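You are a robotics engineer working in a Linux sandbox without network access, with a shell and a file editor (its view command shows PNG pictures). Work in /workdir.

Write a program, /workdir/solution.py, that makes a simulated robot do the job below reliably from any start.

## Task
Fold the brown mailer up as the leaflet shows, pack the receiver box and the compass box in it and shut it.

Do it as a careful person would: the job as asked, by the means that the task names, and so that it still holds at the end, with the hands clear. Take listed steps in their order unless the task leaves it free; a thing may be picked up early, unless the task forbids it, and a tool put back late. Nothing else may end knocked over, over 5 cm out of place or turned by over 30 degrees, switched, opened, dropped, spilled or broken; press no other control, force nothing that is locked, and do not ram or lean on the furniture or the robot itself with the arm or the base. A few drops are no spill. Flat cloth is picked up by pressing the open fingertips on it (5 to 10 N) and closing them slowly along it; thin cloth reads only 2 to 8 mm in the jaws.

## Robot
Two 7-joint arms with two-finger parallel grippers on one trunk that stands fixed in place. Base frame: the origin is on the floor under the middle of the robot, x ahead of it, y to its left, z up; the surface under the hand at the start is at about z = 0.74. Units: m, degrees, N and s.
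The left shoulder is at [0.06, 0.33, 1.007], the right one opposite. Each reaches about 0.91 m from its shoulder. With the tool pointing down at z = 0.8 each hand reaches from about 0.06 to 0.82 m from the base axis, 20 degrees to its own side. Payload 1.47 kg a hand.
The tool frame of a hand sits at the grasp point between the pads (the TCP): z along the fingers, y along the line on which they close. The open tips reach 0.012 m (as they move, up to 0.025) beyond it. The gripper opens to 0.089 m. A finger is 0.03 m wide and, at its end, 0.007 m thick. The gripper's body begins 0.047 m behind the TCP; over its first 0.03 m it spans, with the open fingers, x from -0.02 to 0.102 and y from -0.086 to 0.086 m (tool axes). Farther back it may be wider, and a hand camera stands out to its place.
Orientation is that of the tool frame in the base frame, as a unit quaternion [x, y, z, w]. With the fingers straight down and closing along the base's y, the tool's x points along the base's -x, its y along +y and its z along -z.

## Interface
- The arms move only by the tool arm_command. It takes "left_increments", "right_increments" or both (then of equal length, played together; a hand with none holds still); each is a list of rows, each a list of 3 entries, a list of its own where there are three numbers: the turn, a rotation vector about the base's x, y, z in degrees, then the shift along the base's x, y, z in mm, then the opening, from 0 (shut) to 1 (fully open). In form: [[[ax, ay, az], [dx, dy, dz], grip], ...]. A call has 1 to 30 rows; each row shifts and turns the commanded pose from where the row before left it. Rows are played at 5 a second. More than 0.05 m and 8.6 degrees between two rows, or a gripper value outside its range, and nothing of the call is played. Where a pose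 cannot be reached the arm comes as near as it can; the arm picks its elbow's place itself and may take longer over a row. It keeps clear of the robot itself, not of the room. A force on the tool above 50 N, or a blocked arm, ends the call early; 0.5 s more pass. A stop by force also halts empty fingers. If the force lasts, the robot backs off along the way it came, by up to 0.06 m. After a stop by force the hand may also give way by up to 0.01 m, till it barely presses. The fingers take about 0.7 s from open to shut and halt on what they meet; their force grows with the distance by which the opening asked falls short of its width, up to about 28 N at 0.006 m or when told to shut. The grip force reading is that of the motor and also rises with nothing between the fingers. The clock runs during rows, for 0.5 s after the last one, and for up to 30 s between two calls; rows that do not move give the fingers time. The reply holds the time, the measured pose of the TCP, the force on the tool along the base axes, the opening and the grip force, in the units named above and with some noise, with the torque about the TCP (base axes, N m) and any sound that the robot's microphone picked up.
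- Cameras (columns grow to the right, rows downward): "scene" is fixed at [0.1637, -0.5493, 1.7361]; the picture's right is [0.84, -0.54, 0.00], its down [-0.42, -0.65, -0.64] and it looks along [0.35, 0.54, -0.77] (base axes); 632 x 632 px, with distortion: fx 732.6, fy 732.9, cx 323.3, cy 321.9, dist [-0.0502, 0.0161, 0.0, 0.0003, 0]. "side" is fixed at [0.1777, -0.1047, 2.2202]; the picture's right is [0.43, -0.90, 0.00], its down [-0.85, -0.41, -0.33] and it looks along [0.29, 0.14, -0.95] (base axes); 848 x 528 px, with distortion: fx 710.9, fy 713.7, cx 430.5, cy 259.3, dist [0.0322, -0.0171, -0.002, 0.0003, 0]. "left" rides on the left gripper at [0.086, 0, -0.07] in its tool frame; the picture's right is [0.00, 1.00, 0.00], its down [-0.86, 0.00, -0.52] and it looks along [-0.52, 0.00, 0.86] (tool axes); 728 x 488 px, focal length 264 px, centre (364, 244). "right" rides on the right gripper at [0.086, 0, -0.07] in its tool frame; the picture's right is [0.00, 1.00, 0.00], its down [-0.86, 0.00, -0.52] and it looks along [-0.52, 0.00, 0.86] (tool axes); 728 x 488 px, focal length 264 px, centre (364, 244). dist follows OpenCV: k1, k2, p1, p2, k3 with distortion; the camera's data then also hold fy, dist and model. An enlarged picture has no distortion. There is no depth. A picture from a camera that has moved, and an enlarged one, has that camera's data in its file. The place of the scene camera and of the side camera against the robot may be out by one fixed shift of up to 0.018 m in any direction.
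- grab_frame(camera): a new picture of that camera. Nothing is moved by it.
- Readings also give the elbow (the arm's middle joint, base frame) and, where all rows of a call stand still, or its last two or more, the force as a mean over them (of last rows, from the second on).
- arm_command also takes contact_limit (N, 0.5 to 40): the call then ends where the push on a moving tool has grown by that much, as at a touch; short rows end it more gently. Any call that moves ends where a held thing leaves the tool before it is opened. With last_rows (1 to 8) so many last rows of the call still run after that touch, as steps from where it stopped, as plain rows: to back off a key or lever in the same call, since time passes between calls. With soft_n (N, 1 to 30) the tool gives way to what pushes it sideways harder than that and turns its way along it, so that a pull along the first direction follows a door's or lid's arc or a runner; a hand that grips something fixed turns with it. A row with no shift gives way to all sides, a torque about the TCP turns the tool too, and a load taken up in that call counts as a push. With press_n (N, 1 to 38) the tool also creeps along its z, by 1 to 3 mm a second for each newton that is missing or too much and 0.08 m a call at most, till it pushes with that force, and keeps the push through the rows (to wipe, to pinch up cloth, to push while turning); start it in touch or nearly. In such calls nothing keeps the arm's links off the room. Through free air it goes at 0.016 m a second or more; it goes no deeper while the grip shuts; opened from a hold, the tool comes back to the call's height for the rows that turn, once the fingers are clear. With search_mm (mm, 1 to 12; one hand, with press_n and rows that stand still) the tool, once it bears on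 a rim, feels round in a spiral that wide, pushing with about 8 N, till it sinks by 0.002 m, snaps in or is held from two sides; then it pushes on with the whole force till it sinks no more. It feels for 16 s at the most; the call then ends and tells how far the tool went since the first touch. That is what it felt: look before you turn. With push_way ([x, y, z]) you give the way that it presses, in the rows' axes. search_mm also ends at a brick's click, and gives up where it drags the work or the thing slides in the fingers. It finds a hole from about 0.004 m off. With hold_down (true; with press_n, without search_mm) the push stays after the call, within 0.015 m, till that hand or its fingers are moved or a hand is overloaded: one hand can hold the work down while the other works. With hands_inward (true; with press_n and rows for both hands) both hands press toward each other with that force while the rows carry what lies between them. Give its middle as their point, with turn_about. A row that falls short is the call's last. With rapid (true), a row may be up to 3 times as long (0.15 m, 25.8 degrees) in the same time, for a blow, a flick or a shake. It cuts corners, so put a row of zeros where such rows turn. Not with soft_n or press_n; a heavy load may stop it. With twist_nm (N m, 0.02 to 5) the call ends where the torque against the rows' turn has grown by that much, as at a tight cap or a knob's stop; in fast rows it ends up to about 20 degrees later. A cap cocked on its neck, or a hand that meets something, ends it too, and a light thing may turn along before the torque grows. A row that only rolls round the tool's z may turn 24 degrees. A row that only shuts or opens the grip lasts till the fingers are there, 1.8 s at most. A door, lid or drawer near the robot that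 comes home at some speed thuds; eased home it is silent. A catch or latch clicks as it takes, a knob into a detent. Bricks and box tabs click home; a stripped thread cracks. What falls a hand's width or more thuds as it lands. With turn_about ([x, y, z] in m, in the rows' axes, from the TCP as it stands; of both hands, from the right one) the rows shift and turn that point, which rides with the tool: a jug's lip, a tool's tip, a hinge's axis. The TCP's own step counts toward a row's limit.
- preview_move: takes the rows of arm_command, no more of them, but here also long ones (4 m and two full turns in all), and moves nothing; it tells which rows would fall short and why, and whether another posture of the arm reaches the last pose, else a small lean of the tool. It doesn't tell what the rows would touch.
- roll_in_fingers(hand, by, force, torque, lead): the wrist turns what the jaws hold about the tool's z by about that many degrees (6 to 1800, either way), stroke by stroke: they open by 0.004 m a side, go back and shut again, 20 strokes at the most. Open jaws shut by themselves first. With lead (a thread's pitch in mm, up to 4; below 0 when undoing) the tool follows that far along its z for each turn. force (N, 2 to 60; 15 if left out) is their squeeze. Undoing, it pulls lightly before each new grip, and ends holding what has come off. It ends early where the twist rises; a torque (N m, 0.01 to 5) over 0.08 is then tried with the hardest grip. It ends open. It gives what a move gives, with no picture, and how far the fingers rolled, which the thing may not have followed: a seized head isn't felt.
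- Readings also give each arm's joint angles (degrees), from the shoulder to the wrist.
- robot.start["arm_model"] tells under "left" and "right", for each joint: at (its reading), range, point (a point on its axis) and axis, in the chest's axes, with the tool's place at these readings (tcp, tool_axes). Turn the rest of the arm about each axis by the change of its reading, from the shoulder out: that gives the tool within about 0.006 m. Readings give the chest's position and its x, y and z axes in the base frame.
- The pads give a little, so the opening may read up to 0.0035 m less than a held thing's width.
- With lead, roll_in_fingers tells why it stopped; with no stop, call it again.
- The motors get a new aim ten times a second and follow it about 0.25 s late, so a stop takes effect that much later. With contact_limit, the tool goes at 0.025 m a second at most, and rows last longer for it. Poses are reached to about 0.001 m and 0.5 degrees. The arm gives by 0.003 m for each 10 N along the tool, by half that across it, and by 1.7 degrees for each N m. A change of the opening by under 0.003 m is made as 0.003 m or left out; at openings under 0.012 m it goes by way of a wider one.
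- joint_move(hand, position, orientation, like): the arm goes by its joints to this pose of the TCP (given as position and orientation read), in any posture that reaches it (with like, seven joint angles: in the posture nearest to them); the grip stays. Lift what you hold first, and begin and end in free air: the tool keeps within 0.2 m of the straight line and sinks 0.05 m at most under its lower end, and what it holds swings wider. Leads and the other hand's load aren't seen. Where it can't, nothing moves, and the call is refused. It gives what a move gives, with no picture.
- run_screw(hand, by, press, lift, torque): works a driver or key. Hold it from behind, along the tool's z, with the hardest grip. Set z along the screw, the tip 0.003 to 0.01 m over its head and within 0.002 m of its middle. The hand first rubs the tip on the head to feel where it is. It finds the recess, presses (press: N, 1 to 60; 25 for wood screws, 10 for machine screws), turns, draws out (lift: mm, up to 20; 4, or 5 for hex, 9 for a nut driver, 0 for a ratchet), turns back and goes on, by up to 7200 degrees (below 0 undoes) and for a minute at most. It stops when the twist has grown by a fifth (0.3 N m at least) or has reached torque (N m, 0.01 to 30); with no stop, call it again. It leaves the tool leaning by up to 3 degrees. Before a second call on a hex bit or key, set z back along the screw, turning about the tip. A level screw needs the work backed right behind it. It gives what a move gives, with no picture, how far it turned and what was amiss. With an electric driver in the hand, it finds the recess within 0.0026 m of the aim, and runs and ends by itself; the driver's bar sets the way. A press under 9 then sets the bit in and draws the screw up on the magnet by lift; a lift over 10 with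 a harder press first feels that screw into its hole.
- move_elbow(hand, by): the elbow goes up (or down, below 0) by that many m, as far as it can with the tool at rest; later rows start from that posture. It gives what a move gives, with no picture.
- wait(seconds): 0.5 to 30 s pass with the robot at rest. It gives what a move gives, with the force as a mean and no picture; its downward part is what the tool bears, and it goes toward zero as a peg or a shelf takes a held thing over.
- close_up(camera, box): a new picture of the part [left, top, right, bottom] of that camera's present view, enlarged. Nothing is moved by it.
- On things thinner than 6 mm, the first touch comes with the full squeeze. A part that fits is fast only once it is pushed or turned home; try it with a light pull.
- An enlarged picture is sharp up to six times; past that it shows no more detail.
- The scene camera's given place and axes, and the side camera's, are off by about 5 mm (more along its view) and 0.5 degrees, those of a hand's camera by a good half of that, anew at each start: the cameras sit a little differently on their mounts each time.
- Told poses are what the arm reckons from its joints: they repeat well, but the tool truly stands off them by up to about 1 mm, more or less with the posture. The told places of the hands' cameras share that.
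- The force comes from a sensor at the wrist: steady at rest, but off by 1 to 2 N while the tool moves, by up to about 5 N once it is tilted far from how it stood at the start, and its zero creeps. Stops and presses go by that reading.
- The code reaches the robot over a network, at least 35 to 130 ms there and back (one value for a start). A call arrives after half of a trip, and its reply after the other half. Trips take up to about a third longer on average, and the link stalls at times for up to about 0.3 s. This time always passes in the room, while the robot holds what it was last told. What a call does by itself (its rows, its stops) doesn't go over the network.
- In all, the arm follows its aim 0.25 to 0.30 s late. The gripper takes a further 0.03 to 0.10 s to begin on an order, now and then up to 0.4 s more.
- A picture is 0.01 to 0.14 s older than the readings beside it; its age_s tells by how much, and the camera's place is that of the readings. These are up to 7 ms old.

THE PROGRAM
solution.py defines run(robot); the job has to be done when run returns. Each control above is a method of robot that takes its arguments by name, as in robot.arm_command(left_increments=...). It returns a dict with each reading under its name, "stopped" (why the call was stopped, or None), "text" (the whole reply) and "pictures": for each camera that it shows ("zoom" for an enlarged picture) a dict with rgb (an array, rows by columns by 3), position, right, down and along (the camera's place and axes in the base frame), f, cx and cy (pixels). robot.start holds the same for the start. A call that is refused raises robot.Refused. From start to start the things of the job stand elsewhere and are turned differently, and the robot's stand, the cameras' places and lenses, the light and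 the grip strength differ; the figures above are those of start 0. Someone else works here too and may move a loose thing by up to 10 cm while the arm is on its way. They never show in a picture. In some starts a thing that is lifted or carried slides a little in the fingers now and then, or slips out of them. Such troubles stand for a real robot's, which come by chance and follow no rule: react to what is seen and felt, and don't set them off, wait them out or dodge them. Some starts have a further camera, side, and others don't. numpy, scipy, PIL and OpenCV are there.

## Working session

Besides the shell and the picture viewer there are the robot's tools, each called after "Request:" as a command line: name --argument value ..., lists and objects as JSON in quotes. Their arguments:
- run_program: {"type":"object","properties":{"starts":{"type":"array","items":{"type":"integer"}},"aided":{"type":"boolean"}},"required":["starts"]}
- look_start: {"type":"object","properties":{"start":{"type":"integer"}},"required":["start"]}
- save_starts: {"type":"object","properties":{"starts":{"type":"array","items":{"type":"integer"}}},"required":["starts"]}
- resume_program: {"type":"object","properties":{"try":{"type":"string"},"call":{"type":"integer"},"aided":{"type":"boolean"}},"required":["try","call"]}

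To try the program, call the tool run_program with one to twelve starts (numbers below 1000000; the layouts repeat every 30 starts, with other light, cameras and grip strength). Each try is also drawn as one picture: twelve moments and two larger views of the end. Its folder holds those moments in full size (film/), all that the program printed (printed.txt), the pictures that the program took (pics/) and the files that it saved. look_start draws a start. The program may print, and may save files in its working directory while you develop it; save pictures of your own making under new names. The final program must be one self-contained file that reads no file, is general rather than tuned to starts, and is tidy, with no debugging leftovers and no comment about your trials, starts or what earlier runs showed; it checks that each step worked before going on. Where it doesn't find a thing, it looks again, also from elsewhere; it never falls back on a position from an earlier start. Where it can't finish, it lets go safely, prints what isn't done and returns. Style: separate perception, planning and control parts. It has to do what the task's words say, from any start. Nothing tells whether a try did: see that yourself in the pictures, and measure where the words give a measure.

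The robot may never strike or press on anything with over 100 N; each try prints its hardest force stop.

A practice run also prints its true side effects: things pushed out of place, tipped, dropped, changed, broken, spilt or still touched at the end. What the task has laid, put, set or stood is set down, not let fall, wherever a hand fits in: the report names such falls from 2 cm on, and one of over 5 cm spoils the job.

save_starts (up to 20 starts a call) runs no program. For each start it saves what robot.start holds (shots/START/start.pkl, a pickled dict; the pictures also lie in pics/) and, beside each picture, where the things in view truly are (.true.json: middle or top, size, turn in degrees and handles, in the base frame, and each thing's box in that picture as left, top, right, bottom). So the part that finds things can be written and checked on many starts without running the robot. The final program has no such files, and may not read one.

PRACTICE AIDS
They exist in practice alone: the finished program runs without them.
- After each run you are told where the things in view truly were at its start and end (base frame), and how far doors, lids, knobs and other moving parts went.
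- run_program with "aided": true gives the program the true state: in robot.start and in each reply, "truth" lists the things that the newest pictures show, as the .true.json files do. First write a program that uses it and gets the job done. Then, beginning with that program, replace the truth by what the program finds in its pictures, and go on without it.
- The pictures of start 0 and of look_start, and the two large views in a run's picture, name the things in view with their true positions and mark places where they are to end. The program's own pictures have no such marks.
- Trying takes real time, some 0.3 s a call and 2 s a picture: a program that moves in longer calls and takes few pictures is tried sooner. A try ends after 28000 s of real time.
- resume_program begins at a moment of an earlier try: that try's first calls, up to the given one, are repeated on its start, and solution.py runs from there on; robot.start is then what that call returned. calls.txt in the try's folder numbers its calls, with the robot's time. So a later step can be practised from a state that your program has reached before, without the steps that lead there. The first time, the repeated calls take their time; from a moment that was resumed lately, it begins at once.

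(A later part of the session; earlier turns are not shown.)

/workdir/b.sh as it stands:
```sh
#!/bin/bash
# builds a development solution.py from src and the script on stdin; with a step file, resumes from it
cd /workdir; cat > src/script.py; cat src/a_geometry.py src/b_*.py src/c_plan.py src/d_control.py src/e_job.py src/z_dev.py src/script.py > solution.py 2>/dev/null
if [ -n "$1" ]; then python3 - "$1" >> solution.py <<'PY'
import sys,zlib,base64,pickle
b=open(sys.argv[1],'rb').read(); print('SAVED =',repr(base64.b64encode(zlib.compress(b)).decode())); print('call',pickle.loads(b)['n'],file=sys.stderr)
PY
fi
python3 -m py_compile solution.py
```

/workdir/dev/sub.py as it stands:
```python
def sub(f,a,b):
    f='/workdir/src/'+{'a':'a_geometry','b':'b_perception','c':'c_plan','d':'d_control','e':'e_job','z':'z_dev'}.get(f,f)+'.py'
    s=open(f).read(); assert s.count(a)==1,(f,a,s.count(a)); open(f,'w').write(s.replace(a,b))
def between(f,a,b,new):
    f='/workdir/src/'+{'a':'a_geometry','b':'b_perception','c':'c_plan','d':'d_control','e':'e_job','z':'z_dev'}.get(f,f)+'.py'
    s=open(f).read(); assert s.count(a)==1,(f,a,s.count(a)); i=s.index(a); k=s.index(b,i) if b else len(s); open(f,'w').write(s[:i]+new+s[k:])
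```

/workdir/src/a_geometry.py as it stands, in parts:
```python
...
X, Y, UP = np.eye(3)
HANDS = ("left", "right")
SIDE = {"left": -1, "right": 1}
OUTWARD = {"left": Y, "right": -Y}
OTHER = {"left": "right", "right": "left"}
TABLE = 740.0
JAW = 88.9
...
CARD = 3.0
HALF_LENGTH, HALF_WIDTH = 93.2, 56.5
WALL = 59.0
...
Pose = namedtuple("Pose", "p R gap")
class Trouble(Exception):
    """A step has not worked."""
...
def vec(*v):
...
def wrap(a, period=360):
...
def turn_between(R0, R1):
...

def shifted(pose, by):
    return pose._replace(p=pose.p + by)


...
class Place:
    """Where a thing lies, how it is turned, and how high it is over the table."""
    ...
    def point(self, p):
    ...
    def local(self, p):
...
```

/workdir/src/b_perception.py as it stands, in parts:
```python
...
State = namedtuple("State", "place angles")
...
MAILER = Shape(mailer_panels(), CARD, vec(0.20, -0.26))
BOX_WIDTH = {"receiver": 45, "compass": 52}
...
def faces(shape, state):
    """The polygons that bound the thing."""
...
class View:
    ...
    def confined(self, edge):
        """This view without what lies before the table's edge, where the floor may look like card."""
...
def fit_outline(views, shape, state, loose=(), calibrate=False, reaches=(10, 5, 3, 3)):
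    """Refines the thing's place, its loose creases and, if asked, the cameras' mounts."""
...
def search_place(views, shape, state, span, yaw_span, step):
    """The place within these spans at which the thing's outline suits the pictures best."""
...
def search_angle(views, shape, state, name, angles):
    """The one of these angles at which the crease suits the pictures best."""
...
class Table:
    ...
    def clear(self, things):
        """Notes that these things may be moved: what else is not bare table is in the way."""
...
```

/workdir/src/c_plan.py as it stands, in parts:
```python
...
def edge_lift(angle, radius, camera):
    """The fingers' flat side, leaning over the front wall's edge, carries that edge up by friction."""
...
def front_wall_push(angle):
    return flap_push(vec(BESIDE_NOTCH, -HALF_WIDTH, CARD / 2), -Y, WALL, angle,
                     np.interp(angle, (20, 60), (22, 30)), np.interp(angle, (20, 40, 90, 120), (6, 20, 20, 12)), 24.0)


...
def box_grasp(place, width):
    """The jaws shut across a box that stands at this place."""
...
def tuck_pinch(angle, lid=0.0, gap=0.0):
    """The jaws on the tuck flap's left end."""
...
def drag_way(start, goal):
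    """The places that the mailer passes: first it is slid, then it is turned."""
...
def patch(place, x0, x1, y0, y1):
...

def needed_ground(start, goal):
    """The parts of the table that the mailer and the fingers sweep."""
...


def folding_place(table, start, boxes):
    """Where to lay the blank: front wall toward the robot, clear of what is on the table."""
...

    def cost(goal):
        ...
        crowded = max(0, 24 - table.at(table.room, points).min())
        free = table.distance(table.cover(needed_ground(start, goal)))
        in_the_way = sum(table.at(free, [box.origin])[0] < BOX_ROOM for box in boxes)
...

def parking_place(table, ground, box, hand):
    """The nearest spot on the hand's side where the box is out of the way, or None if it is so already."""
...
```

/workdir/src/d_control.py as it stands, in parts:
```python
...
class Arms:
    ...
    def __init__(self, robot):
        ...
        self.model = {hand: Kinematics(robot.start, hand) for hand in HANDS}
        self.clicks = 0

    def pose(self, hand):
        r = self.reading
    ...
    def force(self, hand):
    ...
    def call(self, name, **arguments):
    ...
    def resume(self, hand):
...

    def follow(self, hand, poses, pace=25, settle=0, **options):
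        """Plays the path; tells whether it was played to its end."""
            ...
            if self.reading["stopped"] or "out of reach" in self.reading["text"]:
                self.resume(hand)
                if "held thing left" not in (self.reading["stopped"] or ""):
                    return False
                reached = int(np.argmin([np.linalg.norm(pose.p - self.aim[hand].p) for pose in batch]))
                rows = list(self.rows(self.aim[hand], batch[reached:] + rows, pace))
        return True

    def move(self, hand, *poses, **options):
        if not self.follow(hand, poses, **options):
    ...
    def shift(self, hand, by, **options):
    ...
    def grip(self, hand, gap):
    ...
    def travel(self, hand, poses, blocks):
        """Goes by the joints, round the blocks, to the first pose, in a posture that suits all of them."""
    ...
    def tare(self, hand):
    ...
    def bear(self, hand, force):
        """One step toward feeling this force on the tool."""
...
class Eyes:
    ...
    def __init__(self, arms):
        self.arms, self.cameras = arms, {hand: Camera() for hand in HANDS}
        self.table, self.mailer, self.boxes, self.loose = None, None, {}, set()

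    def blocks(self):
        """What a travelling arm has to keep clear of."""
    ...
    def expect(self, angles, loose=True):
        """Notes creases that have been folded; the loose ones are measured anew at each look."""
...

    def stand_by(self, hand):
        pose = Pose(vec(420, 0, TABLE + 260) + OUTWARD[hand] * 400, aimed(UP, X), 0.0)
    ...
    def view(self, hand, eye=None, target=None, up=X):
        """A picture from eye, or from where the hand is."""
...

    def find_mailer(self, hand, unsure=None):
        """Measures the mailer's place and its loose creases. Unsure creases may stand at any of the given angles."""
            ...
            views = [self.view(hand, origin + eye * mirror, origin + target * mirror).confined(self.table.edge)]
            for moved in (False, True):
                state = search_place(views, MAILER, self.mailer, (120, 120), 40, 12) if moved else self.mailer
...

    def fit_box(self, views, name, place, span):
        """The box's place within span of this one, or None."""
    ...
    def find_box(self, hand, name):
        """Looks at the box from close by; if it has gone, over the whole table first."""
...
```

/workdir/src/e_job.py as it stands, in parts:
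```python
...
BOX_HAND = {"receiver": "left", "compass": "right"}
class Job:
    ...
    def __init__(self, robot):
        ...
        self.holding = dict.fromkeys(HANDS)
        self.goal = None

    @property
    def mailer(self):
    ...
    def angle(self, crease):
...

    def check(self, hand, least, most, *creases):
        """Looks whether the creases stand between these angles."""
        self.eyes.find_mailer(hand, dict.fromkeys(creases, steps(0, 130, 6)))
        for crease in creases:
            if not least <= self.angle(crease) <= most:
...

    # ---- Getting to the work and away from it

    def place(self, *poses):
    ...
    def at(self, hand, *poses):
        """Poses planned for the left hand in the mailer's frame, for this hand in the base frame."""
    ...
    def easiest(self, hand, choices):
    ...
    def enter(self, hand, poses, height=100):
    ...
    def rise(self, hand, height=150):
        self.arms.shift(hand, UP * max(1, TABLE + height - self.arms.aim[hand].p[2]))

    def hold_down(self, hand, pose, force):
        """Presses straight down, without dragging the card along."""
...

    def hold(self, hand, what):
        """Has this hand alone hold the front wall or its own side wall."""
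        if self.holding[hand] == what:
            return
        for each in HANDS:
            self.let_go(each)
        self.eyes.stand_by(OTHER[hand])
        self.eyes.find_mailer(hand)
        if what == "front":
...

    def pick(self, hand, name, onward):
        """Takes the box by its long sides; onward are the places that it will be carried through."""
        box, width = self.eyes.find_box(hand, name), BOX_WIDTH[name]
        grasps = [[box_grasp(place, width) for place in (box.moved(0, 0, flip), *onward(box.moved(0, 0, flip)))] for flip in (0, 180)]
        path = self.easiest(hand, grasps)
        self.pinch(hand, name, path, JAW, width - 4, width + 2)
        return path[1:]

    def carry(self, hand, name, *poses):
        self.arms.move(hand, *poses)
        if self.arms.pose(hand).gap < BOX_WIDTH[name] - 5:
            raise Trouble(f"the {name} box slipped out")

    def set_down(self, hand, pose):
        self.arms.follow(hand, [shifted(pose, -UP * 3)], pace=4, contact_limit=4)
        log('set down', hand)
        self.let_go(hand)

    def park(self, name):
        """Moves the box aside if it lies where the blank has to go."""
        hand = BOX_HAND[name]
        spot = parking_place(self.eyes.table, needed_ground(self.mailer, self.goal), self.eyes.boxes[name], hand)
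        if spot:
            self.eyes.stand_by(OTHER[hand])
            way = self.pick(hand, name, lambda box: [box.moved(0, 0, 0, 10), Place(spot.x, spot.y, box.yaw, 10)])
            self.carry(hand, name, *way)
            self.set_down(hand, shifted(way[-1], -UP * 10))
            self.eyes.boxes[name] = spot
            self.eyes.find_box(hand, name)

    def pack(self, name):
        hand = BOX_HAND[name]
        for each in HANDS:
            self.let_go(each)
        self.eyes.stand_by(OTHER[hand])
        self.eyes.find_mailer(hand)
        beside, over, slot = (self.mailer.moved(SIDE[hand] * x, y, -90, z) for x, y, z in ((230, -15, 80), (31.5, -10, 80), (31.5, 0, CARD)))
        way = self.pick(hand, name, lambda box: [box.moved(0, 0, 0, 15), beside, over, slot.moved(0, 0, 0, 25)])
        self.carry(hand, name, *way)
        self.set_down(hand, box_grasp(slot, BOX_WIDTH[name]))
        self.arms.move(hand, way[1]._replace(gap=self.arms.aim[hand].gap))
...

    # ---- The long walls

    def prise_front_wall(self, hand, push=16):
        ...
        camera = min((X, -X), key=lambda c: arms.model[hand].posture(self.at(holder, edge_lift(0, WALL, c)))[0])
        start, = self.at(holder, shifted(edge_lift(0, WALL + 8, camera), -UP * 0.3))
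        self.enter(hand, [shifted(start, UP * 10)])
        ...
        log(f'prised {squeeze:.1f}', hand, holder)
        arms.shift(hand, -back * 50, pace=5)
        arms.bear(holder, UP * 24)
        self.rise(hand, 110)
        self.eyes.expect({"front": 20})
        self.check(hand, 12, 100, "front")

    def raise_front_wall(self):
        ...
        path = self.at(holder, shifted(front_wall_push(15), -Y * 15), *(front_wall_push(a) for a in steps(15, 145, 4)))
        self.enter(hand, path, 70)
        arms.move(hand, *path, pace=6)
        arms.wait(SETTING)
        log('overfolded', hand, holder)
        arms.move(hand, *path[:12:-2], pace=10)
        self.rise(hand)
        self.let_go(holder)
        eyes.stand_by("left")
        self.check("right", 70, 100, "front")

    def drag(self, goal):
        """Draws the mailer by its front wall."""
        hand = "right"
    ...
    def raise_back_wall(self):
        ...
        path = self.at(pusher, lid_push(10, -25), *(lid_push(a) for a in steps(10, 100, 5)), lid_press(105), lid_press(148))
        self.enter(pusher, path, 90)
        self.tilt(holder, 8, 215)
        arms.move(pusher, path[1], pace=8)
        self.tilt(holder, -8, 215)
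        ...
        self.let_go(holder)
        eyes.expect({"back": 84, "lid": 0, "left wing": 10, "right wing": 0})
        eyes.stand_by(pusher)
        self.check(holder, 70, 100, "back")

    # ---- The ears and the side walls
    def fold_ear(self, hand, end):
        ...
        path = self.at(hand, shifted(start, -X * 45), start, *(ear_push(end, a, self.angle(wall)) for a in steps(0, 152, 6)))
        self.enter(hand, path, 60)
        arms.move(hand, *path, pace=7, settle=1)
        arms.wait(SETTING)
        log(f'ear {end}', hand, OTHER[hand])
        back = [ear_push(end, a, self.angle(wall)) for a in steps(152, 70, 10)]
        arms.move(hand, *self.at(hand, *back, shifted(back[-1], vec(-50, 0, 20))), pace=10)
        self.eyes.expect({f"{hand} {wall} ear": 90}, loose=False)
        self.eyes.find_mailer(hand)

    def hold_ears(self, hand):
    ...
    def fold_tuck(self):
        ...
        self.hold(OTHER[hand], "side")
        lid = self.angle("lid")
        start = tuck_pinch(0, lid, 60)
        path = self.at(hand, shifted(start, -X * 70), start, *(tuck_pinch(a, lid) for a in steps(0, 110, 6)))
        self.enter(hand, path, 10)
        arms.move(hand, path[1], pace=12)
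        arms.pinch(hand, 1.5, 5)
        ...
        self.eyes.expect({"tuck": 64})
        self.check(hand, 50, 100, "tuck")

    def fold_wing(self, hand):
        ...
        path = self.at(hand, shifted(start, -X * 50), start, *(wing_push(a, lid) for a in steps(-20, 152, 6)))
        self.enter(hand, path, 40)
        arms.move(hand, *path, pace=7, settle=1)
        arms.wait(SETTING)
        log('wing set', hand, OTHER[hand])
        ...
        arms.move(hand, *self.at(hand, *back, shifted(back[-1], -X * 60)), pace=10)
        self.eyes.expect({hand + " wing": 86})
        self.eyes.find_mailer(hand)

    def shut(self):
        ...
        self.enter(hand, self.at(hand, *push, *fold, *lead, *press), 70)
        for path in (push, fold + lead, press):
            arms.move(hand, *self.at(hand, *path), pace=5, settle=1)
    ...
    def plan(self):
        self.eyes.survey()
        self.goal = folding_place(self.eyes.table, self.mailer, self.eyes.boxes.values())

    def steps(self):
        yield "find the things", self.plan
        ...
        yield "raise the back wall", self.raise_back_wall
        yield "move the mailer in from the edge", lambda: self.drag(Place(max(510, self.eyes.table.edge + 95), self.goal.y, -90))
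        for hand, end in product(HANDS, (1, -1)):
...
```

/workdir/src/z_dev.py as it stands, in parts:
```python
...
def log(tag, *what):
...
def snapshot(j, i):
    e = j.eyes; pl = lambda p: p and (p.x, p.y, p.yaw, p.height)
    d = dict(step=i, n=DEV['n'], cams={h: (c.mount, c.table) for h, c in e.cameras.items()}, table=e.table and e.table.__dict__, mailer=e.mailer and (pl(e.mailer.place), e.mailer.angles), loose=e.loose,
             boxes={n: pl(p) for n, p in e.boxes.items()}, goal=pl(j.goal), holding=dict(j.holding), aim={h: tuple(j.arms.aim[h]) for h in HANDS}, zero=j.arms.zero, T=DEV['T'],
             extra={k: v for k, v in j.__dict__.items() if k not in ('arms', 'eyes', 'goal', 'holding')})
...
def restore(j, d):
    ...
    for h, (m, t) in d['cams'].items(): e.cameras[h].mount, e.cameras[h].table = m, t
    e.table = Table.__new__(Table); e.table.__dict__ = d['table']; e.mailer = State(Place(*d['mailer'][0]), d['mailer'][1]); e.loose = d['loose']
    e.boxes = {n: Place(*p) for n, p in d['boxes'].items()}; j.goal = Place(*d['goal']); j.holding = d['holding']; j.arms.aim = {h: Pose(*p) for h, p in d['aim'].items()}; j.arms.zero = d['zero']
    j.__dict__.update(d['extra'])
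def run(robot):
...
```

View /workdir/pics/m.png

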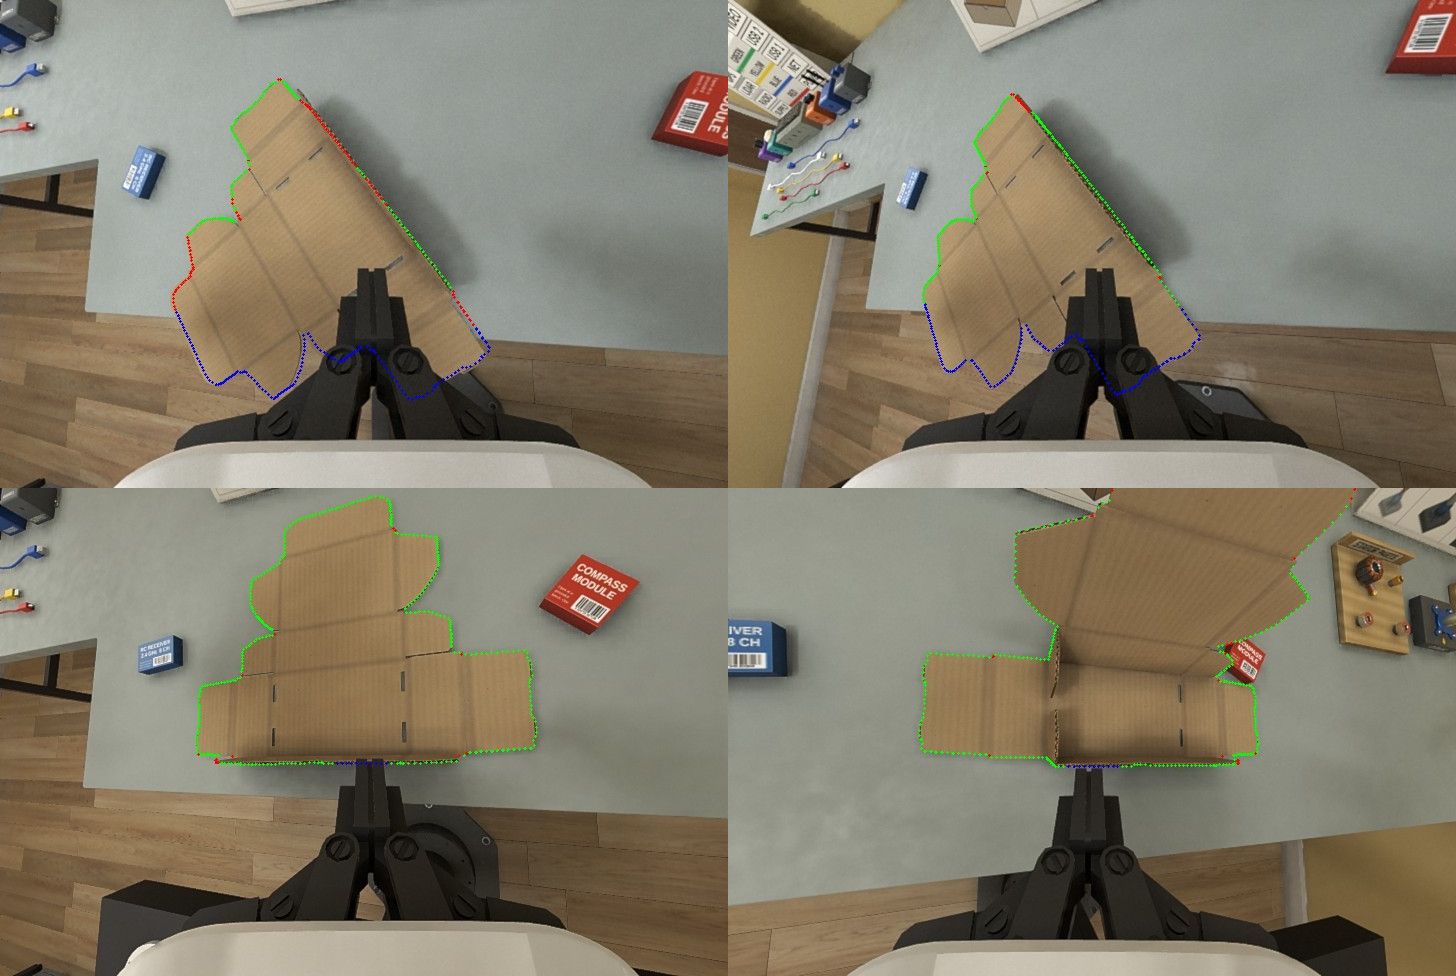

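```bash
cd /workdir; python3 - <<'EOF'
exec(open('/workdir/dev/sub.py').read())
between('c','def needed_ground','def folding_place','''def inner_place(table, goal):
    """Where the mailer goes once its lid no longer lies on the table."""
    return Place(max(510, table.edge + 95), goal.y, goal.yaw)


def needed_ground(table, start, goal):
    """The parts of the table that the mailer and the fingers sweep."""
    blank = [face for face in faces(MAILER, State(Place(0, 0, 0), {})) if np.ptp(face[:, 2]) == 0]
    ground = [place.point(face) for place in drag_way(start, goal) for face in blank]
    ground += [patch(start, -85, 85, -180, -110), patch(goal, -270, -120, 150, 220)]
    ground += [patch(place, -215, 215, -95, 100) for place in drag_way(goal, inner_place(table, goal))]
    return ground + [patch(inner_place(table, goal), -310, 310, -60, 5)]


''')
sub('c','needed_ground(start, goal)))','needed_ground(table, start, goal)))')
sub('e','needed_ground(self.mailer, self.goal)','needed_ground(self.eyes.table, self.mailer, self.goal)')
sub('e','Place(max(510, self.eyes.table.edge + 95), self.goal.y, -90)','inner_place(self.eyes.table, self.goal)')
between('d','    def find_mailer','            for moved in','''    def find_mailer(self, hand, unsure=None, inside=False):
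        """Measures the mailer's place and its loose creases. Unsure creases may stand at any of the given angles.
        With inside, the look is from behind the front wall."""
        for eye, target in ((vec(-60, 130, 300), vec(-30, 40, 0)), (vec(-110, 200, 260), vec(-50, 60, 0)), (vec(-20, 200, 380), vec(0, 80, 0))):
            mirror, back = vec(1, OUTWARD[hand][1], 1), self.mailer.place.R @ Y
            origin = self.mailer.place.origin + back * inside * max(0, 10 - (eye * mirror) @ back)
            views = [self.view(hand, origin + eye * mirror, origin + target * mirror).confined(self.table.edge)]
''')
sub('e','''    def check(self, hand, least, most, *creases):
        """Looks whether the creases stand between these angles."""
        self.eyes.find_mailer(hand, dict.fromkeys(creases, steps(0, 130, 6)))
''','''    def check(self, hand, least, most, *creases, inside=False):
        """Looks whether the creases stand between these angles."""
        self.eyes.find_mailer(hand, dict.fromkeys(creases, steps(0, 130, 6)), inside)
''')
sub('e','self.check("right", 70, 100, "front")','self.check("right", 70, 100, "front", inside=True)')
between('e','        start, = self.at(holder, shifted(edge_lift','        arms.shift(hand, -back * 50','''        start, = self.at(holder, edge_lift(0, WALL + 8, camera))
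        self.enter(hand, [shifted(start, UP * 10)])
        arms.tare(hand)
        squeeze, sink = -7.0, -1.0

        def go(*angles):
            arms.move(hand, *self.at(holder, *(shifted(edge_lift(a, WALL - squeeze, camera), -UP * sink) for a in angles)), pace=3, settle=2)
            log(f'prise {squeeze:.1f} {sink:.1f}', hand, holder)
        for level in (0, 0, 0.3 * push, 0.6 * push, 0.9 * push, push):
            if level:
                arms.bear(holder, UP * 31 + back * level / 2)
                squeeze = max(squeeze, -2) + min(5, (level + arms.force(hand) @ back) / 1.5)
            sink += np.clip((4 - arms.force(hand)[2]) / 2.2, -1, 1.5)
            go(0)
        for a0, a1 in ((0, 10), (10, 22), (22, 35), (35, 52)):
            squeeze += np.clip((push + arms.force(hand) @ back) / 1.5, -2, 4)
            go(*steps(a0, a1, 3))
''')
EOF
./b.sh runs/053_start11/step03.pkl <<'EOF'
def script(j, first): go(j, first, 4)
EOF
sed -n 36,40p runs/053_start11/calls.txt
```

```text
36 75.4 s joint_move
37 76.5 s wait
38 76.5 s grab_frame
39 80.1 s joint_move
40 82.6 s joint_movecall 38
```

Request:
resume_program --try "runs/053_start11" --call 38 --aided true

```text
start 11: the program ran to its end; ended at 164 s after 44 calls; force stops 1, the hardest at 50 N; side effects: dx mailer is still touched; dx mailer front is still touched; picture: runs/054_start11/film.png
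truly, at the start (base frame, m): brown mailer middle [0.607, 0.004, 0.741], turned -120.0 degrees; receiver box middle [0.67, 0.267, 0.748], turned -33.0 degrees; brown mailer inside top [0.61, 0.002, 0.743], turned -120.0 degrees; compass box middle [0.592, -0.245, 0.748], turned -69.0 degrees; brown mailer right inner wall middle [0.512, -0.159, 0.741], turned to 0.0 degrees (shut 90.0, open 0.0); brown mailer right wall top middle [0.528, -0.131, 0.741], turned to 0.0 degrees (shut 90.0, open 0.0); brown mailer left front ear middle [0.592, 0.146, 0.741], turned to -0.0 degrees (shut 90.0, open 0.0); brown mailer right front ear middle [0.476, -0.053, 0.741], turned to -0.0 degrees (shut 90.0, open 0.0); brown mailer right outer wall middle [0.545, -0.102, 0.741], turned to -0.0 degrees (shut 90.0, open 0.0); brown mailer front wall middle [0.533, 0.047, 0.741], turned to 0.0 degrees (shut 90.0, open 0.0); brown mailer right back ear middle [0.622, -0.138, 0.741], turned to 0.0 degrees (shut 90.0, open 0.0); brown mailer left outer wall middle [0.669, 0.11, 0.741], turned to -0.0 degrees (shut 90.0, open 0.0); brown mailer left wall top middle [0.685, 0.138, 0.741], turned to 0.0 degrees (shut 90.0, open 0.0); brown mailer left inner wall middle [0.702, 0.166, 0.741], turned to 0.0 degrees (shut 90.0, open 0.0); brown mailer right lid wing middle [0.702, -0.172, 0.741], turned to 0.0 degrees (shut 90.0, open 0.0)
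truly, at the end (base frame, m): brown mailer middle [0.608, 0.003, 0.742], turned -120.0 degrees; receiver box middle [0.596, 0.312, 0.748], turned -34.0 degrees; brown mailer inside top [0.612, 0.001, 0.743], turned -120.0 degrees; compass box middle [0.592, -0.245, 0.748], turned -69.0 degrees; brown mailer front wall middle [0.537, 0.045, 0.756], turned to 27.7 degrees (shut 90.0, open 0.0); brown mailer right outer wall middle [0.546, -0.103, 0.742], turned to 0.1 degrees (shut 90.0, open 0.0); brown mailer right front ear middle [0.48, -0.055, 0.755], turned to 0.0 degrees (shut 90.0, open 0.0); brown mailer back wall middle [0.682, -0.04, 0.741], turned to 0.3 degrees (shut 90.0, open 0.0); brown mailer right back ear middle [0.623, -0.139, 0.742], turned to 0.0 degrees (shut 90.0, open 0.0); brown mailer right wall top middle [0.529, -0.131, 0.742], turned to -0.0 degrees (shut 90.0, open 0.0); brown mailer right inner wall middle [0.513, -0.159, 0.742], turned to -0.0 degrees (shut 90.0, open 0.0); brown mailer left front ear middle [0.596, 0.143, 0.755], turned to -0.0 degrees (shut 90.0, open 0.0); brown mailer lid middle [0.755, -0.083, 0.742], turned to 0.0 degrees (shut 90.0, open 0.0); brown mailer left outer wall middle [0.67, 0.109, 0.742], turned to 0.1 degrees (shut 90.0, open 0.0); brown mailer right lid wing middle [0.704, -0.173, 0.742], turned to 0.0 degrees (shut 90.0, open 0.0); brown mailer left back ear middle [0.739, 0.06, 0.742], turned to 0.0 degrees (shut 90.0, open 0.0)
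truly, parts that move: brown mailer right inner wall turns from 90 (shut) to 0 (open) degrees: 0 at the start, 0 to 0 on the way, -0 at the end; brown mailer right wall top turns from 90 (shut) to 0 (open) degrees: 0 at the start, 0 to 0 on the way, -0 at the end; brown mailer left front ear turns from 90 (shut) to 0 (open) degrees: -0 at the start, -0 to -0 on the way, -0 at the end; brown mailer right front ear turns from 90 (shut) to 0 (open) degrees: -0 at the start, -0 to -0 on the way, 0 at the end; brown mailer right outer wall turns from 90 (shut) to 0 (open) degrees: -0 at the start, -0 to 0.1 on the way, 0.1 at the end; brown mailer front wall turns from 90 (shut) to 0 (open) degrees: 0 at the start, 0 to 44.6 on the way, 27.7 at the end; brown mailer right back ear turns from 90 (shut) to 0 (open) degrees: 0 at the start, 0 to 0 on the way, 0 at the end; brown mailer left outer wall turns from 90 (shut) to 0 (open) degrees: -0 at the start, -0 to 0.1 on the way, 0.1 at the end
TROUBLE [82] the left hand was stopped: stopped in row 12 (right hand): the force on the tool passed its limit at 50 N (the readings are from after the stop); the commanded pose is now the measured one
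real 97 s, cpu 7
```

```bash
cd /workdir; cut -c1-200 runs/054_start11/log.txt; cat dev/m.py; ls runs/054_start11/film | tr '\n' ' '
```

```text
== 3 raise the front wall [38]
[42 t82] look | 607.0 3.5 -120.3 n342 s0.96 err [-0.4 -0.2] 0.3 right  || 
[52 t102] pressing |r e[-6.1  4.8 19.7] F[ 1.1 -1.2 27.8] g0.0/0 |  | off [-0.4 -0.2  1. ] 0 tilt 0
[55 t105] look | 606.9 3.6 -120.4 n291 s0.94 err [-0.4 -0.1] 0.4 left  || 
[59 t118] prise -7.0 0.5 |l e[-0.1 -0.8  0.7] F[0.  0.  0.6] g0.0/0 |r e[-6.1  4.9 19.7] F[ 1.  -1.3 27.7] g0.0/0 |  | off [-0.4 -0.1  1. ] 0 tilt 0
[60 t119] prise -7.0 2.0 |l e[-0.1 -0.8  2.2] F[ 0.7 -1.9  3.6] g0.0/0 |r e[-6.1  4.9 19.7] F[ 1.  -1.1 27.5] g0.0/0 |  | off [-0.4 -0.1  1. ] 0 tilt 0
[62 t122] prise -0.3 2.0 |l e[ 0.3 -1.1  2.2] F[-0.2 -2.9  4.5] g0.0/0 |r e[-6.5  6.4 21.3] F[ 0.3  0.2 28.3] g0.0/0 |  | off [-0.4 -0.1  1. ] 0 tilt 0
[64 t125] prise 4.2 1.8 |l e[ 0.6 -3.4  1.9] F[-0.8 -7.5  7.3] g0.0/0 |r e[-6.6  8.6 22.5] F[ 1.2  1.3 30.7] g0.0/0 |  | off [-0.4 -0.1  1. ] 0 tilt 0
[66 t128] prise 8.6 0.8 |l e[ 0.4 -6.7  1.1] F[ -0.7 -14.7   9.6] g0.0/0 |r e[-7.1 11.4 22.7] F[-1.5  4.9 28.5] g0.0/0 |  | off [-0.4 -0.1  1. ] 0 tilt 0
[68 t130] prise 9.7 -0.2 |l e[ 0.3 -7.7  0.1] F[ -0.8 -14.    7.7] g0.0/0 |r e[-6.3 12.9 23.8] F[-2.2  6.4 29.3] g0.0/0 |  | off [-0.4 -0.1  1. ] 0 tilt 0
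[69 t132] prise 11.0 -0.2 |l e[ 0.4 -9.1 -5.3] F[ -0.6 -12.9  -0.5] g0.0/0 |r e[-6.3 12.9 23.8] F[-1.5  7.  29.5] g0.0/0 | FW=3 | off [-0.4 -0.1  1. ] 0 tilt 0
[70 t134] prise 13.1 -0.2 |l e[  0.5 -11.7  -6.3] F[  0.2 -17.6   0. ] g0.0/0 |r e[-6.3 13.  23.8] F[-1.6  7.1 29.3] g0.0/0 | FW=11 | off [-0.4 -0.1  1. ] 0 tilt 0
[71 t136] prise 12.1 -0.2 |l e[  0.5 -11.8  -5.3] F[  0.3 -19.5   3.5] g0.0/0 |r e[-6.2 13.  23.8] F[-1.9  7.4 29.1] g0.0/0 | FW=22 | off [-0.4 -0.1  1. ] 0 tilt 0
[72 t139] prise 10.1 -0.2 |l e[ 0.6 -7.6  1.4] F[ -0.3 -17.2  10.9] g0.0/0 |r e[-6.2 13.2 23.8] F[-1.8  7.3 29. ] g0.0/0 | FW=45 | off [-0.4 -0.1  1. ] 0 tilt 0
[78 t149] look | 606.8 3.1 -120.3 n270 s0.94 err [-0.9 -0.3] 0.3 left front=19 || FW=19
   STOPPED [82] stopped in row 12 (right hand): the force on the tool passed its limit at 50 N (the readings are from after th
TROUBLE [82] the left hand was stopped: stopped in row 12 (right hand): the force on the tool passed its limit at 50 N (the readings are from after the stop); the commanded pose is now the measured on
[82 t164] end |l e[0. 0. 0.] F[-0.4 -1.5 -1.1] g24.1/24 |r e[-5.6 10.6 22. ] F[ 0.3 -0.3  2. ] g0.0/0 | FW=28 | off [-0.5  1.1  2. ] 0 tilt 0
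import sys,glob
from PIL import Image
# montage of film frames: m.py run idx... 
d=glob.glob(f'/workdir/runs/{int(sys.argv[1]):03d}_*')[0]; fs=sorted(glob.glob(d+'/film/*.png')); ids=[int(a) for a in sys.argv[2:]]
ims=[Image.open(fs[i]) for i in ids]; w,h=ims[0].size; c=min(3,len(ims))
W=Image.new('RGB',(w*c,h*((len(ims)+c-1)//c)))
for i,im in enumerate(ims): W.paste(im,(w*(i%c),h*(i//c)))
W.save('/workdir/pics/m.png'); print([fs[i].split('/')[-1] for i in ids])
00_0s.png 01_14s.png 02_31s.png 03_43s.png 04_58s.png 05_70s.png 06_90s.png 07_102s.png 08_116s.png 09_130s.png 10_148s.png 11_164s.png 
```

```bash
cd /workdir; python3 - <<'EOF'
exec(open('/workdir/dev/sub.py').read())
sub('c','np.interp(angle, (20, 40, 90, 120), (6, 20, 20, 12))','np.interp(angle, (45, 65, 90, 120), (7, 18, 20, 12))')
sub('a','''def shifted(pose, by):''','''def apart(a, b):
    """The most by which two poses differ, in mm or degrees."""
    return max(np.linalg.norm(a.p - b.p), np.linalg.norm(turn_between(a.R, b.R)), abs(a.gap - b.gap))


def shifted(pose, by):''')
sub('d','''        self.clicks = 0

''','''        self.trail = {hand: [] for hand in HANDS}
        self.clicks = 0

''')
between('d','    def follow(self','    def move(self','''    def note(self, hand, poses):
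        """Keeps the way that the hand has come, without its loops."""
        trail = self.trail[hand]
        for pose in poses:
            met = next((i for i, old in enumerate(trail) if np.abs(old.p - pose.p).max() < 6 and apart(old, pose) < 6), None)
            trail[:] = trail + [pose] if met is None else trail[:met + 1]

    def follow(self, hand, poses, pace=25, settle=0, **options):
        """Plays the path; tells whether it was played to its end."""
        rows = list(self.rows(self.aim[hand], poses, pace))
        rows += rows[-1:] * settle
        while rows:
            batch, rows = [self.aim[hand], *rows[:30]], rows[30:]
            increments = [[turn_between(old.R, new.R).round(4).tolist(), (new.p - old.p).round(3).tolist(), float(np.clip(new.gap / JAW, 0, 1))]
                          for old, new in zip(batch, batch[1:])]
            self.call("arm_command", **{hand + "_increments": increments}, **options)
            self.aim[hand] = batch[-1]
            if not self.reading["stopped"] and "out of reach" not in self.reading["text"]:
                self.note(hand, batch)
                continue
            reached = int(np.argmin([apart(pose, self.pose(hand)._replace(gap=pose.gap)) for pose in batch]))
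            self.note(hand, batch[:reached + 1])
            self.aim[hand] = batch[reached]
            for each in HANDS if "passed its limit" in (self.reading["stopped"] or "") else (hand,):
                self.resume(each)
            if "held thing left" not in (self.reading["stopped"] or ""):
                return False
            rows = list(self.rows(self.aim[hand], batch[max(reached, 1):] + rows, pace))
        return True

    def retrace(self, hand):
        """Goes back the way that the hand has come since it was last clear."""
        way = self.trail[hand][::-1]
        self.follow(hand, way, pace=8)
        self.trail[hand] = []

''')
sub('d','''        self.resume(hand)
        if away.any():
            self.move(hand, goal, pace=45)
''','''        self.resume(hand)
        if away.any():
            self.move(hand, goal, pace=45)
        self.trail[hand] = []
''')
sub('d','''        self.table, self.mailer, self.boxes, self.loose = None, None, {}, set()
''','''        self.table, self.mailer, self.boxes = None, None, {}
        self.loose, self.unsure = set(), {}
''')
sub('d','''    def stand_by(self''','''    def doubt(self, crease, most=130):
        """Notes a crease that may stand at any angle up to most till the next look."""
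        self.unsure[crease] = steps(most, 0, 6)

    def stand_by(self''')
between('d','    def find_mailer','    def fit_box','''    def find_mailer(self, hand, inside=False):
        """Measures the mailer's place and its loose creases. With inside, the look is from behind the front wall."""
        for eye, target in ((vec(-60, 130, 300), vec(-30, 40, 0)), (vec(-110, 200, 260), vec(-50, 60, 0)), (vec(-20, 200, 380), vec(0, 80, 0))):
            mirror, back = vec(1, OUTWARD[hand][1], 1), self.mailer.place.R @ Y
            origin = self.mailer.place.origin + back * inside * max(0, 10 - (eye * mirror) @ back)
            views = [self.view(hand, origin + eye * mirror, origin + target * mirror).confined(self.table.edge)]
            for moved in (False, True):
                state = search_place(views, MAILER, self.mailer, (120, 120), 40, 12) if moved else self.mailer
                for name in MAILER.panels:
                    if name in self.unsure or name in self.loose & {"front", "back"}:
                        angles = self.unsure.get(name, state.angles.get(name, 0) + vec(0, 4, -4, 8, -8, 12, -12, 16, -16))
                        state = state._replace(angles={**state.angles, name: search_angle(views, MAILER, state, name, angles)})
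                fit = fit_outline(views, MAILER, state, sorted(self.loose | set(self.unsure)))
                log('look', fit, hand, views)
                if fit.share > 0.7 and fit.found > 50:
                    self.mailer, self.loose, self.unsure = fit.state, self.loose | set(self.unsure), {}
                    return
        raise Trouble("the mailer was not found")

''')
between('e','    def check(self','    # ---- Getting','''    def check(self, hand, crease, least, most, inside=False):
        """Looks whether the crease stands between these angles."""
        self.eyes.find_mailer(hand, inside)
        if not least <= self.angle(crease) <= most:
            raise Trouble(f"the {crease} stands at {self.angle(crease):.0f} degrees")

''')
sub('e','''        self.arms.shift(hand, UP * max(1, TABLE + height - self.arms.aim[hand].p[2]))
''','''        self.arms.shift(hand, UP * max(1, TABLE + height - self.arms.aim[hand].p[2]))
        self.arms.trail[hand] = []
''')
sub('e','''    def hold(self, hand, what):''','''    def withdraw(self):
        """Takes both hands out of the work, the holding one last."""
        for hand in sorted(HANDS, key=lambda each: bool(self.holding[each])):
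            self.arms.retrace(hand)
            self.let_go(hand)
        for hand in HANDS:
            self.eyes.stand_by(hand)

    def hold(self, hand, what):''')
between('e','    def pick(self','    # ---- The long walls','''    def pick(self, hand, name, onward):
        """Takes the box by its long sides. Returns the hand's way through the places that onward gives for it."""
        width = BOX_WIDTH[name]
        for _ in range(3):
            box = self.eyes.find_box(hand, name)
            ways = [[box_grasp(place, width) for place in (turned, *onward(turned))] for turned in (box, box.moved(0, 0, 180))]
            way = self.easiest(hand, ways)
            self.arms.travel(hand, [shifted(way[0], UP * 100), *way], self.eyes.blocks())
            seen = self.eyes.fit_box([self.eyes.view(hand)], name, box, 12)
            if seen and np.linalg.norm(seen.origin - box.origin) < 6 and abs(wrap(seen.yaw - box.yaw, 90)) < 6:
                break
        else:
            raise Trouble(f"the {name} box does not stay where it was seen")
        self.arms.grip(hand, width + 26)
        self.arms.move(hand, way[0]._replace(gap=width + 26), pace=10, contact_limit=8)
        self.holding[hand] = name
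        self.arms.pinch(hand, width - 4, width + 2)
        log('picked ' + name, hand)
        return way[1:]

    def carry(self, hand, name, *poses):
        for pose in poses:
            self.arms.move(hand, pose)
            if self.arms.pose(hand).gap < BOX_WIDTH[name] - 5:
                self.eyes.boxes[name] = Place(*self.arms.pose(hand).p[:2], self.eyes.boxes[name].yaw)
                self.let_go(hand)
                raise Trouble(f"the {name} box slipped out")

    def set_down(self, hand, pose):
        """Lowers the box till it is borne, and lets go."""
        self.arms.follow(hand, [shifted(pose, -UP * 3)], pace=4, contact_limit=4)
        log('set down', hand)
        if self.arms.pose(hand).p[2] > pose.p[2] + 14:
            raise Trouble("the box met something on its way down")
        self.let_go(hand)

    def park(self, name):
        """Moves the box aside if it lies where the blank has to go."""
        hand = BOX_HAND[name]
        spot = parking_place(self.eyes.table, self.ground, self.eyes.boxes[name], hand)
        if spot:
            self.free(hand)
            way = self.pick(hand, name, lambda box: [box.moved(0, 0, 0, 10), Place(spot.x, spot.y, box.yaw, 10)])
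            self.carry(hand, name, *way)
            self.set_down(hand, shifted(way[-1], -UP * 10))
            self.eyes.boxes[name] = spot
            self.eyes.find_box(hand, name)

    def lies_inside(self, hand, name):
        """Looks into the mailer for the box."""
        slot = self.mailer.moved(SIDE[hand] * 31.5, 0, -90, CARD)
        view = self.eyes.view(hand, slot.origin + vec(-25, 0, 290), slot.origin - X * 40)
        place = self.eyes.fit_box([view], name, slot, 40)
        if place and (np.abs(self.mailer.local(place.origin)[:2]) < (HALF_LENGTH - 25, HALF_WIDTH - 20)).all():
            self.eyes.boxes[name] = place
            return True
        return False

    def pack(self, name):
        hand = BOX_HAND[name]
        self.free(hand)
        self.eyes.find_mailer(hand)
        *onward, slot = (self.mailer.moved(SIDE[hand] * x, y, -90, z)
                         for x, y, z in ((165, -15, 15), (150, -15, 76), (31.5, -5, 76), (31.5, 0, CARD)))
        way = self.pick(hand, name, lambda box: [box.moved(0, 0, 0, 15), *onward])
        self.carry(hand, name, *way)
        self.set_down(hand, box_grasp(slot, BOX_WIDTH[name]))
        if not self.lies_inside(hand, name):
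            raise Trouble(f"the {name} box does not lie in the mailer")

''')
sub('e','''        if self.holding[hand] == what:
            return
        for each in HANDS:
            self.let_go(each)
        self.eyes.stand_by(OTHER[hand])
''','''        if self.holding[hand] == what:
            return
        self.free(hand)
''')
sub('e','''    def withdraw(self):''','''    def free(self, hand):
        """Lets go of everything and makes room for this hand."""
        for each in HANDS:
            self.let_go(each)
        self.eyes.stand_by(OTHER[hand])

    def withdraw(self):''')
sub('e','''        self.eyes.expect({"front": 20})
        self.check(hand, 12, 100, "front")
''','''        self.eyes.expect({"front": 18})
        self.eyes.doubt("front", 40)
        self.check(hand, "front", 12, 45)
''')
sub('e','''        self.enter(hand, path, 70)
        arms.move(hand, *path, pace=6)
''','''        self.enter(hand, path, 70)
        eyes.doubt("front", 100)
        arms.move(hand, *path, pace=6)
''')
sub('e','''        self.let_go(holder)
        eyes.stand_by("left")
        self.check("right", 70, 100, "front", inside=True)
''','''        self.free("right")
        self.check("right", "front", 70, 100, inside=True)
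''')
sub('e','''        self.enter(pusher, path, 90)
''','''        self.enter(pusher, path, 90)
        eyes.doubt("back", 100)
''')
sub('e','''        self.let_go(holder)
        eyes.expect({"back": 84, "lid": 0, "left wing": 10, "right wing": 0})
        eyes.stand_by(pusher)
        self.check(holder, 70, 100, "back")
''','''        eyes.expect({"back": 84, "lid": 0, "left wing": 10, "right wing": 0})
        self.free(holder)
        self.check(holder, "back", 70, 100)
''')
sub('e','''        self.eyes.expect({f"{hand} {wall} ear": 90}, loose=False)
        self.eyes.find_mailer(hand)
''','''        self.eyes.expect({ear: 90})
        self.check(hand, ear, 60, 110)
        self.eyes.expect({ear: 90}, loose=False)
''')
sub('e','''        self.enter(hand, path, 60)
        arms.move(hand, *path, pace=7, settle=1)
''','''        self.enter(hand, path, 60)
        ear = f"{hand} {wall} ear"
        self.eyes.doubt(ear, 90)
        arms.move(hand, *path, pace=7, settle=1)
''')
sub('e','''        lid = self.angle("lid")
        start = tuck_pinch(0, lid, 60)
        path = self.at(hand, shifted(start, -X * 70), start, *(tuck_pinch(a, lid) for a in steps(0, 110, 6)))
        self.enter(hand, path, 10)
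''','''        lid, tuck = self.angle("lid") + self.angle("back") - 90, self.angle("tuck")
        start = tuck_pinch(tuck, lid, 60)
        path = self.at(hand, shifted(start, -X * 70), start, *(tuck_pinch(a, lid) for a in steps(tuck, 110, 6)))
        self.enter(hand, path, 10)
        self.eyes.doubt("tuck", 100)
''')
sub('e','self.check(hand, 50, 100, "tuck")','self.check(hand, "tuck", 50, 100)')
sub('e','''        self.enter(hand, path, 40)
''','''        self.enter(hand, path, 40)
        self.eyes.doubt(hand + " wing", 90)
''')
sub('e','''        self.eyes.expect({hand + " wing": 86})
        self.eyes.find_mailer(hand)
''','''        self.eyes.expect({hand + " wing": 86})
        self.check(hand, hand + " wing", 70, 110)
''')
sub('e','''        for path in (push, fold + lead, press):''','''        self.eyes.doubt("lid", 96)
        for path in (push, fold + lead, press):''')
sub('e','''        self.let_go(holder)
        self.eyes.expect({"tuck": 90, "left wing": 90, "right wing": 90}, loose=False)
        self.eyes.expect({"lid": 90})
        self.eyes.stand_by(holder)
        self.check(hand, 85, 97, "lid")
''','''        self.eyes.expect({"lid": 90, "tuck": 90})
        self.free(hand)
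        self.check(hand, "lid", 85, 97)
''')
sub('e','''self.eyes.boxes.values())
''','''self.eyes.boxes.values())
        self.ground = needed_ground(self.eyes.table, self.mailer, self.goal)
''')
sub('e','        self.goal = None\n','        self.goal, self.ground = None, None\n')
sub('z',"loose=e.loose,","loose=e.loose, unsure=e.unsure,")
sub('z',"e.loose = d['loose']","e.loose = d['loose']; e.unsure = d.get('unsure', {})")
sub('z',"    j.__dict__.update(d['extra'])","    j.__dict__.update(d['extra']); j.arms.trail = {h: [Pose(*p) for p in t] for h, t in d.get('trail', dict(left=[], right=[])).items()}")
sub('z',"zero=j.arms.zero,","zero=j.arms.zero, trail={h: [tuple(p) for p in t] for h, t in j.arms.trail.items()},")
EOF
./b.sh </dev/null
```

```text
(no output)
```

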